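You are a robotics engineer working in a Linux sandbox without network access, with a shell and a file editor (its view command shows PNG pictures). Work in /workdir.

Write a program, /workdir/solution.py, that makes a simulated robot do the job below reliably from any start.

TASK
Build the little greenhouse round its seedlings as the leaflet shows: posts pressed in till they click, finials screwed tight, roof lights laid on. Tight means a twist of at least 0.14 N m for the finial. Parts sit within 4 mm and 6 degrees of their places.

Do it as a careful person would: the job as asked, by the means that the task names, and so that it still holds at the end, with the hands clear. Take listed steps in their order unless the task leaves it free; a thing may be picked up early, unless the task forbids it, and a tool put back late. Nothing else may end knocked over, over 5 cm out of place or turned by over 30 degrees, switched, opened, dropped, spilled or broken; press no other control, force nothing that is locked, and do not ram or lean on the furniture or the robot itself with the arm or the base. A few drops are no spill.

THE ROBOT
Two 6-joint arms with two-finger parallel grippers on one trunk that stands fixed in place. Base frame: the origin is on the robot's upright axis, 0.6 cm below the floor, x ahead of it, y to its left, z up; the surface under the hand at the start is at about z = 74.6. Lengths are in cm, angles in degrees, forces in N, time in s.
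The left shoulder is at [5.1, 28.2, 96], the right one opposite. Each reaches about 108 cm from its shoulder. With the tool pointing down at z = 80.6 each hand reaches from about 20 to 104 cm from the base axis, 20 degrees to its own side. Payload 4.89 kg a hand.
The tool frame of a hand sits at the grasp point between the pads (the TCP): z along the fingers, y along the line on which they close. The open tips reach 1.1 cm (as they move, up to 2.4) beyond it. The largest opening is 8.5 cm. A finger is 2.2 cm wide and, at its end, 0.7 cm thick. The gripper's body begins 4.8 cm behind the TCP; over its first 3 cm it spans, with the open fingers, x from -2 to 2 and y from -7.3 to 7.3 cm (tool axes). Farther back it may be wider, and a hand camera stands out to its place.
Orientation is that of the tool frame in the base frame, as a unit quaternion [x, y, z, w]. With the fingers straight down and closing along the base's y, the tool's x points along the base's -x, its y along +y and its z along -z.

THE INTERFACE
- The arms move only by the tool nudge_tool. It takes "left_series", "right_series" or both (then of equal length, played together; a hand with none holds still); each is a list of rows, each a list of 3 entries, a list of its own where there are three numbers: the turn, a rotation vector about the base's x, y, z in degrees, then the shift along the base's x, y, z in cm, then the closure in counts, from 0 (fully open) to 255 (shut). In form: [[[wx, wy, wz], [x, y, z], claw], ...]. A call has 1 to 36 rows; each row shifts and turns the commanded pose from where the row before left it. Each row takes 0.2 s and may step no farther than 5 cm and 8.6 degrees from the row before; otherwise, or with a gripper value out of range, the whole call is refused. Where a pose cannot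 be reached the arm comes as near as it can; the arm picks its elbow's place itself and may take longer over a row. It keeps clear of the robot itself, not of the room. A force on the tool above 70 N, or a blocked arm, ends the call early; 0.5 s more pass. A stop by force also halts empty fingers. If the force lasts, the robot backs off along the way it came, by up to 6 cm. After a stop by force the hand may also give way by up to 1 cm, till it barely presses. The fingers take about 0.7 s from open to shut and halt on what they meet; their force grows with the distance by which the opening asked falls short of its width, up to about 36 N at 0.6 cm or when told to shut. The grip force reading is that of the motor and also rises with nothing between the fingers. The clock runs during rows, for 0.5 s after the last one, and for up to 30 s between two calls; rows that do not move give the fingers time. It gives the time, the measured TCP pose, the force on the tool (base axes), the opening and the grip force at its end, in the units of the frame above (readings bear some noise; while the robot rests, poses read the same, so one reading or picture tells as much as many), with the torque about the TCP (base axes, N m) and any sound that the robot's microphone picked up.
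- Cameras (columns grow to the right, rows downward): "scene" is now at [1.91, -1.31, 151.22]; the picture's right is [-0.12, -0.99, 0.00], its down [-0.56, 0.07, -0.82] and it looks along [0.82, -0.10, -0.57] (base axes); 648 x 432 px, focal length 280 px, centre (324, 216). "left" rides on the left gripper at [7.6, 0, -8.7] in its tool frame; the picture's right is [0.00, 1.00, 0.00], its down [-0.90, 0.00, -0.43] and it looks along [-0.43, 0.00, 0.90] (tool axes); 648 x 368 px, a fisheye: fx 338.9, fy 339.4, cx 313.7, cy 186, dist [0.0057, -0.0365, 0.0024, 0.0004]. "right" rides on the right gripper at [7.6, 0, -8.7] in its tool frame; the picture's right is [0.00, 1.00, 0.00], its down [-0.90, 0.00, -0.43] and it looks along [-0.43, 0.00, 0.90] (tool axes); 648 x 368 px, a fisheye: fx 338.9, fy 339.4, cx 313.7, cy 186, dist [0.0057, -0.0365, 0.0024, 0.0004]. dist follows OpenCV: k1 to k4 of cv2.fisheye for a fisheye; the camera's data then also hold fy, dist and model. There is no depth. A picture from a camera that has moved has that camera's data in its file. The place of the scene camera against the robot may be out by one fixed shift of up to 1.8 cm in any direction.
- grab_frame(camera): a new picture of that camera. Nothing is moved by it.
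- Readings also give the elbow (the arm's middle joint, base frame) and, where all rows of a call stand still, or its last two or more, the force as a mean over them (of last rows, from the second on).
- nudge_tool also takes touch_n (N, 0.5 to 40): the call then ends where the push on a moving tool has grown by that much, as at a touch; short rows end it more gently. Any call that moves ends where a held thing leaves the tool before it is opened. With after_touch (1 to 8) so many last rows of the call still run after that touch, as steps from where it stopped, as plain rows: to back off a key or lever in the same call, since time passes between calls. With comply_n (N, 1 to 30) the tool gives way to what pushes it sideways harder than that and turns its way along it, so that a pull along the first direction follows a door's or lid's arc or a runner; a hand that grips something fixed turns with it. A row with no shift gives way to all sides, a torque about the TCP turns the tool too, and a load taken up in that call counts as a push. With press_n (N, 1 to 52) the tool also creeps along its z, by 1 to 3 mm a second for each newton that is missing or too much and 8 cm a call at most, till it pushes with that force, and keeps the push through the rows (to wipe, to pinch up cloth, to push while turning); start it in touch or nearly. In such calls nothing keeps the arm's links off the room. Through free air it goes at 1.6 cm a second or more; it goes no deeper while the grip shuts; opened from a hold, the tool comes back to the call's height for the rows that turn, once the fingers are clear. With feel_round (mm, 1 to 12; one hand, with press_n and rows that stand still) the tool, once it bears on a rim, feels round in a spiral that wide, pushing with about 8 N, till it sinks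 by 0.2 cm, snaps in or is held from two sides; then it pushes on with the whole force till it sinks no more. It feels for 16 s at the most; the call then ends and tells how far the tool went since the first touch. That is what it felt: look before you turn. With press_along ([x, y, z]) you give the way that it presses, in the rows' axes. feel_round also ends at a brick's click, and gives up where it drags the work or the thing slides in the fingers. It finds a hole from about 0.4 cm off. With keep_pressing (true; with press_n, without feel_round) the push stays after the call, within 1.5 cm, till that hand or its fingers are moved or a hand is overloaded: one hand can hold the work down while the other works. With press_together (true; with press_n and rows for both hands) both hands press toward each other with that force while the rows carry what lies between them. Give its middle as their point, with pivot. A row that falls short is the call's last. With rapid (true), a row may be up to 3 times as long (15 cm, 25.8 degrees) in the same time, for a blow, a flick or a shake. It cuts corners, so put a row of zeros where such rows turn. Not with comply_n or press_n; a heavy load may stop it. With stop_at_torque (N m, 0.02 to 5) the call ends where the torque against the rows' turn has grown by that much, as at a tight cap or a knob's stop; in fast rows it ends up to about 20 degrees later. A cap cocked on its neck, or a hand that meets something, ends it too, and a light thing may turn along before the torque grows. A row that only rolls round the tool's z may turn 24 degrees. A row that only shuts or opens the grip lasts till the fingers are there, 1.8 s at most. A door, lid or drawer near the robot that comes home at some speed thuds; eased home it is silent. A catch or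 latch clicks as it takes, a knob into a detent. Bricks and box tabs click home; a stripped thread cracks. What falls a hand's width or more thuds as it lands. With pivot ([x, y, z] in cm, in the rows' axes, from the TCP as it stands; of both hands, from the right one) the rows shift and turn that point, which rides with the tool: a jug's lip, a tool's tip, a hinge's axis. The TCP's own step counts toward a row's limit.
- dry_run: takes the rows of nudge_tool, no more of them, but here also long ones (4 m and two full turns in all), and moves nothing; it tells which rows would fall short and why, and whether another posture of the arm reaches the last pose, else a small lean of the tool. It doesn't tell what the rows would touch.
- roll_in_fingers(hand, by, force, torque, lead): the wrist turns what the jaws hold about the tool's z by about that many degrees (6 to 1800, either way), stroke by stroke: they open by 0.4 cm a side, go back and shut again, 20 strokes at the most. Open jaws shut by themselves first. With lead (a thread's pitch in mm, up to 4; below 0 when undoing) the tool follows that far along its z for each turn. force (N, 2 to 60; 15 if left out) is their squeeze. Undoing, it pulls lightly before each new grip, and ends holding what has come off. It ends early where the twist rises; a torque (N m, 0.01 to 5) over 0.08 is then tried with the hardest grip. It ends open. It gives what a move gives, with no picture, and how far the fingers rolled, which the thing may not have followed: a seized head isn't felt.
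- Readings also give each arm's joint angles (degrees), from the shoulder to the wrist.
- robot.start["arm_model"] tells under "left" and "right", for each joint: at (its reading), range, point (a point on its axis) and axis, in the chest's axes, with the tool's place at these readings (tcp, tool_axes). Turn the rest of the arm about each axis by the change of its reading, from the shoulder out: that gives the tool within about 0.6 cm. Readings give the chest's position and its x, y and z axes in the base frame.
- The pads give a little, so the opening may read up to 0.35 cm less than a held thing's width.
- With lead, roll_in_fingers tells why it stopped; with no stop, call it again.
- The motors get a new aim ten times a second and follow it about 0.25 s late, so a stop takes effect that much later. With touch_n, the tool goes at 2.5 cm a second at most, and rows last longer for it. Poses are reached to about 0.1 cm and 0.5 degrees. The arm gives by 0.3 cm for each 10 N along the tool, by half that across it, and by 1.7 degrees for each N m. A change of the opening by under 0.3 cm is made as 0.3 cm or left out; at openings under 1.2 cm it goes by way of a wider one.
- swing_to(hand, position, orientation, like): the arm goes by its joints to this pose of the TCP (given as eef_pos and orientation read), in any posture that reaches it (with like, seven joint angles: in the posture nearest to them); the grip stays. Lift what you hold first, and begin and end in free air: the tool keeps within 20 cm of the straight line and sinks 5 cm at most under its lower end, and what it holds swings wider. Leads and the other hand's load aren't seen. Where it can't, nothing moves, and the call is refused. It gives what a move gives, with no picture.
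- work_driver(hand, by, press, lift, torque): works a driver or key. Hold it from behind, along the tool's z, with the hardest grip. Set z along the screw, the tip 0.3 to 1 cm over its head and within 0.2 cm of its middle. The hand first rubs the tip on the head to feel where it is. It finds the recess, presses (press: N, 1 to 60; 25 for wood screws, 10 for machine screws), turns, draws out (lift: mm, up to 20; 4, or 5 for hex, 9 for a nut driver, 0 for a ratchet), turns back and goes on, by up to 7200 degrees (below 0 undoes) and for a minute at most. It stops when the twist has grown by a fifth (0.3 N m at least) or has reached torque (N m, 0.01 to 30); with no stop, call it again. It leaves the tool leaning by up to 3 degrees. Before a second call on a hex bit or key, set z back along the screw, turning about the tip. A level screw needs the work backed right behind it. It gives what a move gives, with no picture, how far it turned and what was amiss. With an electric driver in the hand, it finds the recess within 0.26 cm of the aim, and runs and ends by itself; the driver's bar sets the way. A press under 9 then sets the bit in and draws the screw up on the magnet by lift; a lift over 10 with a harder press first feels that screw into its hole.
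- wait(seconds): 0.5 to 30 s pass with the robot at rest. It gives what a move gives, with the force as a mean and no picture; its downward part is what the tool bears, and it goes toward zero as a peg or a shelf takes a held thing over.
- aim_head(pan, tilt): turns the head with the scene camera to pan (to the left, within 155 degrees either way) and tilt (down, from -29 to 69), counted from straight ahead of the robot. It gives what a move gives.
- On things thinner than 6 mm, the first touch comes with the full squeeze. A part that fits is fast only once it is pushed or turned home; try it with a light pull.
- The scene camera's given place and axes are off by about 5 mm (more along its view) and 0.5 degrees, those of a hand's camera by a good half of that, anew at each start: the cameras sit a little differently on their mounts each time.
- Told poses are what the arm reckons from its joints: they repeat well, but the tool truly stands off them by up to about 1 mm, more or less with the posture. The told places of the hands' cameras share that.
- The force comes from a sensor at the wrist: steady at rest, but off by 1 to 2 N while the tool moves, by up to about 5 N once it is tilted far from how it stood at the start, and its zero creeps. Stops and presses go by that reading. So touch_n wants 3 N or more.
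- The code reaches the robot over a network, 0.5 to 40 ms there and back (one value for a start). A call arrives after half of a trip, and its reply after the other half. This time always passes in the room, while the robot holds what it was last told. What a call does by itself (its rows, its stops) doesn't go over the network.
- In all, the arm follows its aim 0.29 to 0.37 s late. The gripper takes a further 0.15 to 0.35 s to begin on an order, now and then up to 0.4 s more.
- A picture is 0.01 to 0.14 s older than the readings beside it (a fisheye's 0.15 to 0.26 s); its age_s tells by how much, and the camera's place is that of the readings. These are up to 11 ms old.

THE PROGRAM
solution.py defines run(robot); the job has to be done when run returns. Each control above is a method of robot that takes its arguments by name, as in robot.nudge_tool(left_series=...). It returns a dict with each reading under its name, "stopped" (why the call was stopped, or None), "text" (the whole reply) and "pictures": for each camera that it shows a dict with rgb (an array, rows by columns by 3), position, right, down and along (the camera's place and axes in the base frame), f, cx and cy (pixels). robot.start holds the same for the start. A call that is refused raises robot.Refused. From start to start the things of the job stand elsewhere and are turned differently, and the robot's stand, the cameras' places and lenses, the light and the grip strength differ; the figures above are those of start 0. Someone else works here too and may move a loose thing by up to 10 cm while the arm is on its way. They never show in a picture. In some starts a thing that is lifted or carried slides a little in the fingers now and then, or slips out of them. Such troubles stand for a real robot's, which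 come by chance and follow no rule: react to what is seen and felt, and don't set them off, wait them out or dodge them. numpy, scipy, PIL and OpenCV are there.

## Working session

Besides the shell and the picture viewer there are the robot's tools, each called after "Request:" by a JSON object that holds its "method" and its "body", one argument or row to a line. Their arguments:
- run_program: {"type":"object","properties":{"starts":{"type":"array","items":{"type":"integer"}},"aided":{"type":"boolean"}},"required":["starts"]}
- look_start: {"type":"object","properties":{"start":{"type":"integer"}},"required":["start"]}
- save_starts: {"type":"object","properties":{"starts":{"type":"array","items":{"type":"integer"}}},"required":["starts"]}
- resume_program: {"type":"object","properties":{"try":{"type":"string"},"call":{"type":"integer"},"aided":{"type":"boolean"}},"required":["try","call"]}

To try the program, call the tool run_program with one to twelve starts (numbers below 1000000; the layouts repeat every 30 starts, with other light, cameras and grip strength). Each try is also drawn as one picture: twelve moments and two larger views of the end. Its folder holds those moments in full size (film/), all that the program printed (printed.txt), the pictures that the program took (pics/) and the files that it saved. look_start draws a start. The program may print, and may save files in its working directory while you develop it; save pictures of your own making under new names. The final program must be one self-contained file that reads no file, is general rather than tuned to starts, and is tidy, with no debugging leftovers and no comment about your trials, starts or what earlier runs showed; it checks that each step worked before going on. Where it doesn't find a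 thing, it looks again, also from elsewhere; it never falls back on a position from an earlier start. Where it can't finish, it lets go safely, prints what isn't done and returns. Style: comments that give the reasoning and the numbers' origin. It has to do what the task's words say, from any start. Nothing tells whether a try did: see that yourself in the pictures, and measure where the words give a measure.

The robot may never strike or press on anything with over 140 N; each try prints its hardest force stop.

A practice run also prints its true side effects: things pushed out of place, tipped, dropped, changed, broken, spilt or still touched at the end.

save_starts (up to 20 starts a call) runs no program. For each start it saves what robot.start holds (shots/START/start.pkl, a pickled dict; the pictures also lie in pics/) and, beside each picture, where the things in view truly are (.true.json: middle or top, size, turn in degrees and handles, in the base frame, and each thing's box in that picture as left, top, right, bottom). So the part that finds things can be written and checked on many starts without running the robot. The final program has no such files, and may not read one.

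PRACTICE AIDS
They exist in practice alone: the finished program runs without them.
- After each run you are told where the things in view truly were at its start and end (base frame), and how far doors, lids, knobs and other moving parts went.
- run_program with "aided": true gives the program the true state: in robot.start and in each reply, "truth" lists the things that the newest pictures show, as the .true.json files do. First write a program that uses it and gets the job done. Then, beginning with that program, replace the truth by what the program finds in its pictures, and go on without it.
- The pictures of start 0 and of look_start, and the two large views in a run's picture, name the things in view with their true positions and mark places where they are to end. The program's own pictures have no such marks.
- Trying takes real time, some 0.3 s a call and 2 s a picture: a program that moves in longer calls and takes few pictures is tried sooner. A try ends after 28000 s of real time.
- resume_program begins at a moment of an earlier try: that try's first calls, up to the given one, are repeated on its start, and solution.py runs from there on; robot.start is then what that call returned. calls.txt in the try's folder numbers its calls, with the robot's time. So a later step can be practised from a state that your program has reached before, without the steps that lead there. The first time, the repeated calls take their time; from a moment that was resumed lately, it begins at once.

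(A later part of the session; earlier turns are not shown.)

View /workdir/view/last.png

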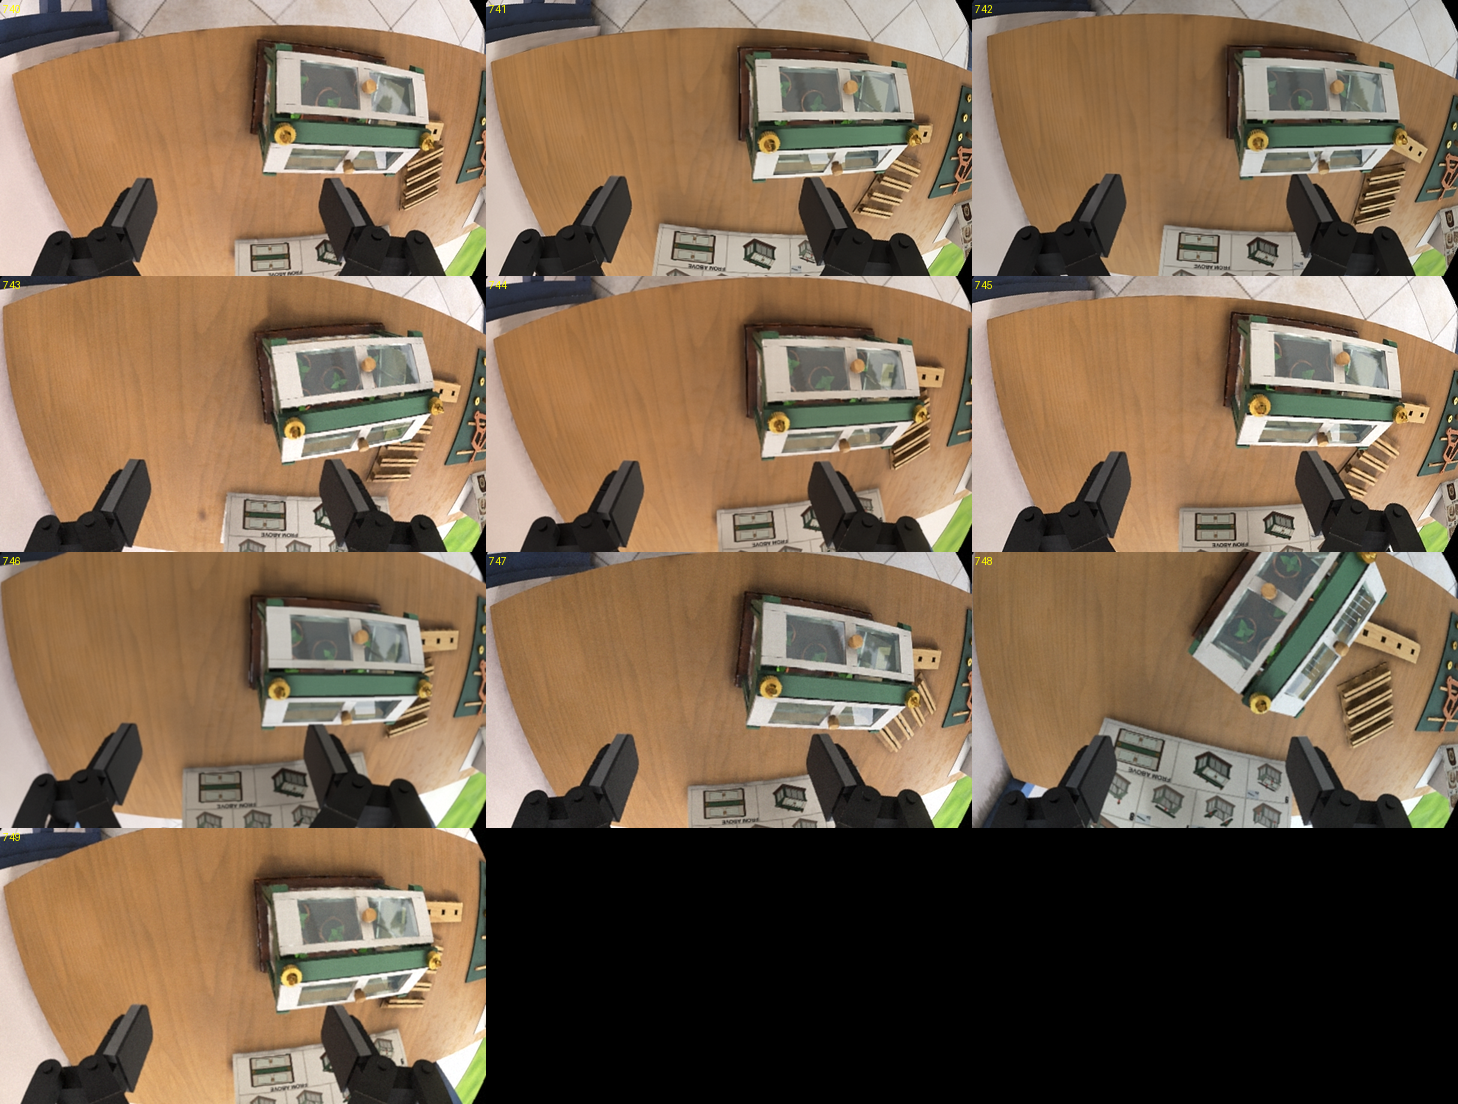

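```bash
cd /workdir && sed -n 1,520p solution.py
```

```text
"""Builds the little greenhouse round its seedlings, in the leaflet's order: pots, posts, long panes,
short panes, gables, ridge beam, finials, roof lights.

The hand cameras first map the table: things are found by their colour, and measured by fitting the
outlines of solid models to the pictures. The plinth is slid to where the arms reach all its places.
Then each part is looked at again, taken, measured against the house in one picture, and lowered by
touch. A post has to be heard to click and a finial felt to get tight; every other part is looked at
in its place. After a step that fails, the part is put back or found again and the step is repeated.

Lengths are in cm, angles in degrees; poses are 4x4 matrices.
"""
import contextlib
import copy
import itertools

import cv2
import numpy as np
from numpy.linalg import inv, norm
from scipy import ndimage
from scipy.spatial import ConvexHull
from scipy.spatial.transform import Rotation


# ---------------------------------------------------------------- geometry

def pose(shift=(0, 0, 0), turn=(0, 0, 0)):
    """The pose with this origin and this rotation vector."""
    T = np.eye(4)
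    T[:3, :3] = Rotation.from_rotvec(np.radians(turn)).as_matrix()
    T[:3, 3] = shift
    return T


def upright(x=0, y=0, z=0, yaw=0):
    return pose((x, y, z), (0, 0, yaw))


def apply(T, points):
    return np.asarray(points) @ T[:3, :3].T + T[:3, 3]


def turn_of(T):
    return np.degrees(Rotation.from_matrix(T[:3, :3]).as_rotvec())


def yaw_of(T):
    return np.degrees(np.arctan2(T[1, 0], T[0, 0]))


def unit(v):
    return v / (norm(v, axis=-1, keepdims=True) + 1e-12)


def dot(a, b):
    return (a * b).sum(-1)


def ramp(value, zero, one):
    return np.clip((value - zero) / (one - zero), 0, 1)


def box(paint, *spans):
    """A span is a pair of limits or half a width."""
    return paint, list(itertools.product(*[s if np.ndim(s) else (-s, s) for s in spans]))


def lathe(paint, profile, x=0, y=0, sides=16):
    """An upright round solid from (radius, height) pairs."""
    angles = (np.arange(sides) + 0.5) * 2 * np.pi / sides
    grow = 2 / (1 + np.cos(np.pi / sides))      # the polygon straddles the circle
    return paint, [(x + grow * r * np.cos(a), y + grow * r * np.sin(a), z)
                   for r, z in profile for a in angles]


def slab(paint, outline, half):
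    """An outline in x and z, drawn out along y."""
    return paint, [(x, y, z) for x, z in outline for y in (-half, half)]


class Shape:
    """A union of painted convex solids, with sample points along their edges."""

    def __init__(self, *solids, spacing=0.3):
        planes, edges, self.starts = [], [], []
        self.paints = np.array([PAINTS.index(paint) for paint, _ in solids])
        self.corners = np.vstack([points for _, points in solids]).astype(float)
        self.middle = (self.corners.min(0) + self.corners.max(0)) / 2
        self.radius = norm(self.corners - self.middle, axis=1).max()
        for paint, (_, points) in zip(self.paints, solids):
            hull = ConvexHull(points)
            self.starts.append(len(planes))
            planes += list(np.unique(hull.equations.round(6), axis=0))
            for i, j in ((i, j) for i, near in enumerate(hull.neighbors) for j in near if i < j):
                one, other = hull.equations[[i, j], :3]
                if one @ other < 0.9999:
                    a, b = hull.points[np.intersect1d(hull.simplices[i], hull.simplices[j])]
                    count = round(np.interp(norm(b - a) / spacing, (1, 12, 72), (1, 12, 32)))
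                    edges += [[*(a + (b - a) * (k + 1) / (count + 1)), *unit(b - a), *one, *other, paint]
                              for k in range(count)]
        self.planes = np.array(planes, np.float32)
        self.edges = np.array(edges)
        # A thinned-out set of edge points and corners, for keeping clear of other things.
        points = np.vstack([self.corners, self.edges[:, :3]])
        self.rim = points[np.unique(np.floor(points / 1.1), axis=0, return_index=True)[1]]

    def cast(self, origin, rays):
        """The distance to the first hit of each ray (inf for a miss), and the paint there."""
        slope = rays.astype(np.float32) @ self.planes[:, :3].T + np.float32(1e-12)
        depth = -(self.planes @ [*origin, 1]).astype(np.float32) / slope
        enter = np.maximum.reduceat(np.where(slope < 0, depth, -np.inf), self.starts, axis=1)
        leave = np.minimum.reduceat(np.where(slope > 0, depth, np.inf), self.starts, axis=1)
        enter[(enter > leave) | (enter < 0)] = np.inf
        return enter.min(1), self.paints[enter.argmin(1)]

    def distance(self, points, down):
        """Roughly how far points lie outside; all that is below a solid counts as inside it."""
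        # A pane counts as thick as a post, or it would pass between the points that stand for the hand.
        padding = max(0, 0.9 - self.corners[:, 1].max()) * abs(self.planes[:, 1])
        heights = points.astype(np.float32) @ self.planes[:, :3].T + self.planes[:, 3] - padding
        heights[:, self.planes[:, :3] @ down > 0.8] = -np.inf
        return np.maximum.reduceat(heights, self.starts, axis=1).min(1)


# ---------------------------------------------------------------- the kit
# All sizes and colours are measured from the hand cameras' pictures. A part's origin is the
# middle of the face it stands on, x its length, y its thickness.

# A colour is (log brightness, log red/green, log green/blue): shade changes only the first.
COLOURS = {
    'table': (4.73, 0.27, 0.35), 'wood': (5.0, 0.24, 0.34), 'red': (4.46, 0.37, 0.2), 'dark': (3.5, 0.3, 0.19),
    'green': (4.4, -0.26, 0.23), 'white': (5.39, 0.03, 0.03), 'glass': (4.8, 0.06, 0.12), 'clay': (4.4, 0.51, 0.32),
    'soil': (3.87, 0.18, 0.15), 'brass': (5.0, 0.05, 0.65), 'steel': (5.0, 0.05, 0.08), 'black': (4.0, 0.05, 0.04),
    'hole': (3.3, -0.05, 0.1), 'skirting': (3.8, 0.4, 0.38), 'leaf': (4.6, -0.35, 0.7), 'paper': (5.0, 0.06, 0.1),
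    'other': (0, 0, 0)}
PAINTS = list(COLOURS)
BOTH = (-1, 1)
SOCKETS = [(9.8 * i, 6.3 * j) for i in BOTH for j in BOTH]              # for the posts
SEATS = [(0, 0)] + [(6 * i, 2.8 * j) for i in BOTH for j in BOTH]       # for the pots
SLOTS = (-6.75, -2.25, 2.25, 6.75)                                      # in the pane rack
DECK = 2.4                  # top of the plinth
EAVES = DECK + 10           # top of the posts
RIDGE = EAVES + 4.7         # top of the gables


def pane_shape(half):
    return Shape(box('glass', half - 0.005, 0.2, (0, 9.8)), box('white', half, 0.205, (9.79, 9.805)),
                 *[box('white', (i * (half - 0.01), i * half), 0.205, (0, 9.8)) for i in BOTH], spacing=0.15)


SHAPES = {
    'plinth': Shape(box('skirting', 11.8, 8.3, (0, 0.6)), box('skirting', 11.4, 7.9, (0, DECK - 0.005)),
                    box('red', 11.4, 7.9, (DECK - 0.005, DECK)),
                    *[box('dark', (x - 0.62, x + 0.62), (y - 0.62, y + 0.62), (DECK, DECK + 0.005))
                      for x, y in SOCKETS],
                    *[lathe('dark', [(1.8, DECK), (1.8, DECK + 0.005)], x, y) for x, y in SEATS]),
    'pot': Shape(lathe('clay', [(1.5, 0), (2.0, 3.1)]), lathe('clay', [(2.12, 3.1), (2.12, 4)], sides=24),
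                 lathe('soil', [(1.83, 4), (1.83, 4.005)], sides=24),
                 lathe('leaf', [(0.3, 4.6), (1.6, 5.3), (1.2, 6.1)], sides=8)),
    'post': Shape(box('green', 0.5, 0.5, (0, 10)), box('wood', 0.6, 0.6, (-1.2, 0)),
                  *[box('green', (0.27 * i, 0.9 * i), (0.27 * j, 0.9 * j), (0, 10)) for i in BOTH for j in BOTH],
                  lathe('wood', [(0.3, 10), (0.3, 10.8)], sides=10)),
    'long pane': pane_shape(9.25),
    'short pane': pane_shape(5.75),
    'gable': Shape(slab('green', [(i * x, z) for i in BOTH for x, z in ((7.5, 0), (7.5, 1.05), (1.2, 4.7))], 0.9),
                   *[slab('green', [(i * x, z) for x, z in
                                    ((7.4, 0), (7.5, 1.05), (7.85, 1.7), (8.6, 1.3), (8.6, 0))], 0.9) for i in BOTH],
                   lathe('steel', [(0.3, 4.7), (0.3, 6.6)], sides=10)),
    'beam': Shape(box('green', 11.2, 1.2, (0, 1)),
                  *[lathe('hole', [(0.38, 1), (0.38, 1.005)], 9.8 * i, sides=10) for i in BOTH]),
    'finial': Shape(lathe('brass', [(0.85, 0), (0.85, 0.3)]), lathe('brass', [(1.08, 0.3), (1.08, 1.3)], sides=40),
                    lathe('hole', [(0.3, -0.005), (0.3, 0)]), lathe('brass', [(0.6, 1.3), (0.35, 1.65)], sides=8),
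                    lathe('brass', [(0.35, 1.65), (0.52, 2.05), (0.07, 2.8)], sides=8)),
    'roof light': Shape(*[box('white', 10.7, (2.6 * i, 3.5 * i), (0.6, 1.2)) for i in BOTH],
                        *[box('white', x, 2.6, (0.6, 1.2)) for x in ((-10.7, -8.1), 0.8, (8.1, 10.7))],
                        *[box('glass', (0.8 * i, 8.1 * i), 2.6, (0.6, 1.13)) for i in BOTH],
                        box('white', 8.5, 2, (0, 0.6)), lathe('wood', [(0.47, 1.2), (0.47, 1.8)], sides=12),
                        lathe('wood', [(0.74, 1.8), (0.74, 2.8)], sides=12)),
    'post rack': Shape(box('table', 10, 2.2, (0, 1.7))),
    'pane rack': Shape(box('table', 6.5, 9, (0, 0.6)),
                       *[box('table', 6, (y - 1.1, y + 1.1), (0, 2.4)) for y in SLOTS]),
    # From the middle of its foot; only the lowest strip is looked for.
    'leaflet': Shape(slab('paper', [(0, 0), (1.6, 0), (1.6, 4)], 20.5),
                     slab('other', [(1.6, 0), (1.6, 4), (11, 30), (22, 0)], 21)),
    # Another kit lies on and beyond this mat, with brass parts of its own.
    'mat': Shape(box('green', 17.2, 13.6, (0, 0.3)), box('other', 15.5, 12, (0, 4))),
    # From the front right corner; a wall stands at that end.
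    'table': Shape(box('table', (0, 68), (0, 180), (-3, 0)), box('other', (-40, 90), (-20, -2), (-50, 150)),
                   box('other', (0, 68), (130, 180), (0, 6))),
}
RACKS = {'post rack': [('post', upright(x, 0, 1.7)) for x in (-7.5, -2.5, 2.5, 7.5)],
         'pane rack': [('short pane' if y < 0 else 'long pane', upright(0, y, 0.6)) for y in SLOTS]}
RACKED = ('post', 'long pane', 'short pane')


def tip_reach(width):
    """How far the finger tips stand beyond the TCP: they swing on links 5.7 cm long."""
    return np.sqrt(5.715 ** 2 - (width / 2 - 0.49) ** 2) - 3.255


def fingers_shape(width):
    """The pads exactly, for they show how the camera sits, and the links behind them roughly."""
    y, z, solids = width / 2, tip_reach(width), []
    for i in BOTH:
        solids += [box('black', 0.97, (i * (y - 0.02), i * (y + 0.79)), (z - 3.6, z - 0.07)),
                   box('other', 0.7, (i * (y + 0.7), i * (y + 1.5)), (z - 4, z - 0.6)),
                   ('other', [(x, i * b, c) for x in (-1.9, 1.9) for b, c in
                              ((y + 0.6, z - 3.7), (y + 3, z - 3.9), (6.5, -7), (0.6, -7))])]
    return Shape(*solids, spacing=0.2)


class Thing:
    """Something in the room. With a parent (a rack, the plinth, a hand) it moves along with that."""

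    def __init__(self, kind, T=None, parent=None, shape=None):
        self.kind, self.parent = kind, parent
        self.local = np.eye(4) if T is None else T
        self.shape = shape or SHAPES[kind]
        self.tried = []     # the arms and grasps that have been used on it

    @property
    def T(self):
        return self.parent.T @ self.local if self.parent else self.local

    @T.setter
    def T(self, T):
        self.local = inv(self.parent.T) @ T if self.parent else T

    @property
    def middle(self):
        return apply(self.T, self.shape.middle)

    @property
    def toppled(self):
        return self.T[2, 2] < 0.7

    def attach(self, parent):
        T = self.T
        self.parent = parent
        self.T = T


def cast(things, origin, rays):
    """The distance and paint of the first thing on each ray."""
    depth, paint = np.full(len(rays), np.inf), np.full(len(rays), PAINTS.index('other'))
    for thing in things:
        T, shape, toward = thing.T, thing.shape, thing.middle - origin
        near = np.flatnonzero(toward @ toward - (rays @ toward) ** 2 < shape.radius ** 2)
        if len(near):
            hit, hit_paint = shape.cast(apply(inv(T), origin), rays[near] @ T[:3, :3])
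            first = hit < depth[near]
            depth[near[first]], paint[near[first]] = hit[first], hit_paint[first]
    return depth, paint


def gaps(things, points, most=3.0):
    """How far each point is from the things, and from the space beneath them."""
    result = np.full(len(points), most)
    for thing in things:
        T, shape = thing.T, thing.shape
        near = np.flatnonzero(norm((points - thing.middle)[:, :2], axis=1) < shape.radius + most)
        if len(near):
            result[near] = np.minimum(result[near], shape.distance(apply(inv(T), points[near]), -T[2, :3]))
    return result


def family(thing, things):
    return [thing] + [t for t in things if t.parent is thing]


# ---------------------------------------------------------------- measuring by outlines

TRUST = np.array([0.25, 1, 1], np.float32)      # hue counts for more than brightness
MIX = np.array([[1 / 3, 1, 0], [1 / 3, -1, 1], [1 / 3, 0, -1]], np.float32) * TRUST
BLACK = 12      # added to each channel, so that the grain of dark pixels has no hue
SHADES = np.array(list(COLOURS.values())) * TRUST
# The glossy skirting serves only as a background; solids of later paints are too rough even for that.
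VAGUE = PAINTS.index('skirting')


class View:
    """A picture from a hand's fisheye camera."""

    def __init__(self, picture, hand):
        self.hand, self.rgb = hand, np.ascontiguousarray(picture['rgb'])
        axes = np.column_stack([picture['right'], picture['down'], picture['along']])
        self.told = pose(picture['position'], turn_of(axes))
        self.focal = np.array([picture['f'], picture['fy']])
        self.centre = np.array([picture['cx'], picture['cy']])
        self.lens = [*picture['dist'][::-1], 1]
        self.fingers = Thing('fingers', hand.T, shape=fingers_shape(hand.width))
        self.image = np.log(cv2.GaussianBlur(self.rgb.astype(np.float32), (0, 0), 0.7) + BLACK) @ MIX
        if hand.tint is None:       # the faces of the black pads, still open and empty, tell it roughly
            pads = [(x, i * hand.width / 2, z) for i in BOTH for x in (-0.3, 0.2, 0.7) for z in np.linspace(-2, 0.3, 9)]
            hand.tint = (np.median(self.colours(apply(hand.T, pads)), axis=0) - COLOURS['black']) * (0, 1, 1)
        self.image -= hand.tint
        # The table top serves as the grey card for the exposure and the rest of the colour cast.
        for _ in range(2):
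            tint = (self.image[::4, ::4] - SHADES[0]).reshape(-1, 3)
            tint = tint[(abs(tint) < (0.25, 0.09, 0.09)).all(1)]
            if len(tint) > 500:
                self.image -= np.median(tint, axis=0)

    @property
    def T(self):
        return self.told @ self.hand.mount

    def project(self, points):
        local = apply(inv(self.T), points)
        radius = np.hypot(local[..., 0], local[..., 1]) + 1e-9
        angle = np.minimum(np.arctan2(radius, local[..., 2]), 1.4)
        scale = angle * np.polyval(self.lens, angle ** 2) / radius
        return local[..., :2] * scale[..., None] * self.focal + self.centre

    def rays(self, pixels):
        offsets = (pixels - self.centre) / self.focal
        radius = norm(offsets, axis=-1, keepdims=True)
        angle = radius / np.polyval(self.lens, (radius / np.polyval(self.lens, radius ** 2)) ** 2)
        return np.concatenate([unit(offsets) * np.sin(angle), np.cos(angle)], -1) @ self.T[:3, :3].T

    def colours(self, points):
        pixels = self.project(points)[None].astype(np.float32)
        return cv2.remap(self.image, pixels, None, cv2.INTER_LINEAR, borderMode=cv2.BORDER_REPLICATE)[0] / TRUST

    def shows(self, pixels, border=4):
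        """The lens leaves the picture's corners black beyond about 330 px from its centre."""
        size = np.array(self.rgb.shape[1::-1])
        return ((pixels > border) & (pixels < size - 1 - border)).all(-1) & (norm(pixels - self.centre, axis=-1) < 320)


class Outline:
    """The visible outline of a thing in a view, and how the picture's colour changes across it."""

    STEP = 0.5      # px between the samples across an edge

    def __init__(self, view, thing, things, reach):
        self.view, self.thing, self.reach = view, thing, reach
        T, edges = thing.T, thing.shape.edges
        sight = edges[:, :3] - apply(inv(T), view.T[:3, 3])
        normals = edges[:, 6:12].reshape(-1, 2, 3)
        facing = -dot(unit(sight)[:, None], normals)
        low, high, sharp = facing.min(1), facing.max(1), dot(normals[:, 0], normals[:, 1]) < 0.7
        away = normals[np.arange(len(edges)), facing.argmin(1)]
        # An outer face seen at a glancing angle mirrors the table, so there the outline is the edge before it.
        outer = (away @ thing.shape.corners.T).max(1) < dot(away, edges[:, :3]) + 0.45
        glancing = outer & sharp & (low >= 0) & (low < 0.25) & (high > 0.5)
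        keep = (glancing | (low < 0) & (high > 0.12 * sharp)) & view.shows(view.project(apply(T, edges[:, :3])))
        edges, sight, glancing = edges[keep], sight[keep], glancing[keep]
        out = unit(np.cross(sight, edges[:, 3:6]))
        out *= np.sign(dot(out, away[keep]))[:, None]
        # One ray grazes the edge, to see if it is hidden; two pass 1.7 px to either side of it.
        rays = np.vstack([unit(unit(sight) + k * out) for k in (1e-4, -0.005, 0.005)]) @ T[:3, :3].T
        depth, paint = (a.reshape(3, -1) for a in cast([view.fingers, *things], view.T[:3, 3], rays))
        paint[2, glancing & (paint[2] == paint[1])] = 0
        step = SHADES[paint[1]] - SHADES[paint[2]]
        keep = ((depth[0] > norm(sight, axis=1) - np.where(paint[0] == 0, 0.6, 0.1)) & (paint[1] == edges[:, 12])
                & (norm(step, axis=1) > 0.12) & (paint[1] < VAGUE) & (paint[2] <= VAGUE))
        self.points, self.paints, step = edges[keep, :3], paint[1:, keep].T, step[keep]
        self.pixels = view.project(apply(T, self.points))
        along = unit(view.project(apply(T, self.points + 0.01 * edges[keep, 3:6])) - self.pixels)
        across = view.project(apply(T, self.points + 0.01 * out[keep])) - self.pixels
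        self.across = unit(across - along * dot(across, along)[:, None])
        self.steps = np.arange(-reach, reach + 0.1, self.STEP)
        self.contrast = np.zeros((len(self.points), len(self.steps)))
        if len(self.points):
            wider = np.arange(-reach - 1, reach + 1.1, self.STEP)
            line = self.pixels[:, None] + self.across[:, None] * wider[:, None]
            colour = sum(cv2.remap(view.image, (line + k * along[:, None]).astype(np.float32), None,
                                   cv2.INTER_LINEAR, borderMode=cv2.BORDER_REPLICATE) for k in (-1, 0, 1)) / 3
            inside = dot(colour, (step / dot(step, step)[:, None])[:, None])
            self.contrast = inside[:, :-4] - inside[:, 4:]      # share of the expected step, over 2 px
        # Every crest of the contrast is a place where the edge may be.
        before, at, after = self.contrast[:, :-2], self.contrast[:, 1:-1], self.contrast[:, 2:]
        crest = (at > before) & (at >= after)
        vertex = (before - after) / np.minimum(before - 2 * at + after, -1e-9) / 2      # of a parabola through them
        self.places = self.steps[1:-1] + crest * self.STEP * vertex
        self.strength = crest * ramp(at, 0.08, 0.4)

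    def offsets(self):
        """How far the modelled outline has moved outward since the picture was sampled, in px."""
        return dot(self.view.project(apply(self.thing.T, self.points)) - self.pixels, self.across)


def align(pairs, things, place, spread):
    """Fits the parameters of place(x), which are expected within `spread` of 0, so that the outlines of
    the (view, thing) pairs fall on edges. Returns the share of the outlines that then does."""
    # A last parameter lets the outlines swell by about half a pixel, as blur makes bright things do.
    spread = np.array(spread, float)
    x, random = np.zeros(len(spread) + 1), np.random.default_rng(0)
    prior = np.eye(len(x))
    for reach, tolerances in ((20, (2.5, 1.5, 1)), (4, (1, 0.8, 0.8))):
        place(x[:-1] * spread)
        outlines = [Outline(view, thing, things, reach) for view, thing in pairs]
        places = np.vstack([o.places for o in outlines])
        strength = np.vstack([o.strength for o in outlines])
        if len(places) < 8:
            place(0 * spread)
            return 0
        slopes = np.full((len(places), len(x)), 0.5)
        for k in np.arange(len(spread)):
            place((x + 0.01 * prior[k])[:-1] * spread)
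            slopes[:, k] = np.concatenate([o.offsets() for o in outlines]) / 0.01
        # The few points on a short edge may tell as much as the many on a long one.
        leverage = dot(slopes @ inv(slopes.T @ slopes + prior), slopes)
        leverage /= leverage.sum()
        rows, move, x[-1] = np.arange(len(places)), 0 * x, 0
        if reach > 4:
            # Neighbouring edges are easily mistaken, so first draw many poses and keep the best.
            for scale, blur in ((1, 4), (0.4, 3), (0.15, 2)):
                bell = np.exp(-0.5 * (np.arange(-3 * blur, 3 * blur + 1) / blur) ** 2)
                support = np.exp(ndimage.grey_dilation(np.log(strength + 1e-6), structure=np.log(bell)[None]))
                draws = move + scale * np.vstack([0 * x, random.normal(size=(600, len(x)))])
                columns = np.rint((draws @ slopes.T + reach) / Outline.STEP - 1).astype(int)
                score = support[rows, np.clip(columns, 0, support.shape[1] - 1)] @ leverage
                move = draws[np.argmax(score - 0.004 * dot(draws, draws))]
        for tolerance in np.repeat(tolerances, 2):
            misses = places - (slopes @ move)[:, None]
            weights = strength * np.exp(-0.5 * (misses / tolerance) ** 2)
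            best = weights.argmax(1)
            weight = weights[rows, best]
            information = slopes.T @ (slopes * weight[:, None]) + prior
            move = np.linalg.solve(information, slopes.T @ (weight * places[rows, best]) - x)
        x += move
    place(x[:-1] * spread)
    return leverage @ (weight > 0.15)


def refit(thing, views, things, spread, about=None):
    """Corrects the pose of a thing, with all that rides on it. `spread` holds three shifts and three
    turns, in the axes of the pose `about` (by default the base's, at the thing's origin)."""
    start = thing.T
    about = pose(start[:3, 3]) if about is None else about
    rest = inv(about) @ start

    def place(x):
        thing.T = about @ pose(x[:3], x[3:]) @ rest

    riders = [t for t in family(thing, things) if t is thing or t.kind != 'pot']     # pots sit loosely
    return align([(view, t) for view in views for t in riders], things, place, spread)



# ---------------------------------------------------------------- finding a part that has fallen

def skin(shape, count=150):
    """Points spread evenly over a shape, their normals and their paints."""
    random, hits = np.random.default_rng(0), []
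    for eye in shape.middle + 100 * unit(random.normal(size=(100, 3))):
        rays = unit(shape.middle + shape.radius * random.uniform(-1, 1, (100, 3)) - eye)
        depth, paint = shape.cast(eye, rays)
        hits += [[*(eye + d * ray), p] for ray, d, p in zip(rays, depth, paint) if d < np.inf]
    points, paints = np.hsplit(random.permutation(hits)[:count], [3])
    faces = abs(points @ shape.planes[:, :3].T + shape.planes[:, 3]).argmin(1)
    return points, shape.planes[faces, :3], paints[:, 0].astype(int)


def surprise(view, things):
    """For every second pixel: how far off the known things are, and how much better than they each paint
    would explain its colour, from -1 to 1."""
    pixels = np.moveaxis(np.mgrid[:view.rgb.shape[0]:2, :view.rgb.shape[1]:2][::-1], 0, -1)
    depth, known = (a.reshape(pixels.shape[:2])
                    for a in cast([view.fingers, *things], view.T[:3, 3], view.rays(pixels.reshape(-1, 2))))
    misfits = 0.4
    for light in (1, 0.6, 0.35, 0.2):   # side faces are darker than tops
        shades = np.log(light * (np.exp(SHADES @ inv(MIX)) - BLACK) + BLACK) @ MIX
        misfit = norm(view.image[::2, ::2, None] - shades.astype(np.float32), axis=-1)
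        misfits = np.minimum(misfits, misfit + 0.04 * (1 - light))
    gains = np.clip((np.take_along_axis(misfits, known[..., None], -1) - misfits) / 0.15, -1, 1)
    return depth, gains * (view.shows(pixels) & (known != PAINTS.index('other')))[..., None]


def tumbled_poses(scene, part, views, centre, span):
    """Poses in any attitude, within `span` of `centre`, in which a part would cover what nothing else explains."""
    points, normals, paints = skin(part.shape)
    points, corners = points - part.shape.middle, part.shape.corners - part.shape.middle
    surprises = [surprise(view, scene.others(part)) for view in views]
    random = np.random.default_rng(0)

    def score(middles, turns, lenience):
        R = turns.as_matrix()
        middles[:, 2] = np.maximum(middles[:, 2], scene.level - (R[:, 2] @ corners.T).min(1))
        where, facing = middles[:, None] + points @ R.transpose(0, 2, 1), normals @ R.transpose(0, 2, 1)
        total = 0
        for view, (depth, gains) in zip(views, surprises):
            column, row = np.clip(np.rint(view.project(where) / 2), 0, np.array(depth.shape[::-1]) - 1).astype(int).T
            sight = view.T[:3, 3] - where
            area = np.maximum(dot(facing, unit(sight)), 0) * (norm(sight, axis=-1) < depth[row.T, column.T])
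            total += (area * np.maximum(gains[row.T, column.T, paints], lenience - 1)).mean(1)
        return 4 * total / len(views)       # on average a quarter of a surface faces the eye

    # Many blind throws first; the best of them then climb to the pose that suits them best.
    count = int(10 * span[0] * span[1]) + 2000
    middles = np.column_stack([centre[:2] + span * random.uniform(-1, 1, (count, 2)),
                               scene.level + random.exponential(2, count)])
    quaternions = random.normal(size=(count, 4))
    quaternions[::3, :2] = 0        # it may well have landed upright
    turns = Rotation.from_quat(quaternions)
    best = np.argsort(-score(middles, turns, 1))[:40]
    for reach in np.geomspace(1, 0.04, 40):
        picks = np.repeat(best, 16)
        jolts = reach * random.normal(size=(len(picks), 6)) * (np.arange(len(picks)) % 16 / 15)[:, None]
        middles = middles[picks] + 1.5 * jolts[:, :3]
        turns = Rotation.from_rotvec(2 / part.shape.radius * jolts[:, 3:]) * turns[picks]
        scores = score(middles, turns, reach ** 2)
        best = 16 * np.arange(len(best)) + scores.reshape(-1, 16).argmax(1)
    return [(scores[i], pose(middles[i], turns[i].as_rotvec(degrees=True)) @ pose(-part.shape.middle))
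            for i in sorted(best, key=lambda i: -scores[i])]


# ---------------------------------------------------------------- finding things by their colour

CELL = 0.4      # of the maps of the table: about 3 px, from where the hands look at it
SEEN = 0.45     # a share of an outline that wood grain and clutter don't reach,
SURE = 0.78     # and one that a wrong pose of the right thing doesn't
DOUBTFUL = {'gable': 0.65, 'beam': 0.65}    # on their side, these match about half of their standing outline
TELLING_PAINT = {'leaflet': 'paper', 'plinth': 'red', 'pot': 'leaf', 'finial': 'brass',
                 'mat': 'green', 'post rack': 'green', 'post': 'green', 'gable': 'green', 'beam': 'green',
                 'pane rack': 'white', 'long pane': 'white', 'short pane': 'white', 'roof light': 'white'}


def likeness(view, paint):
```

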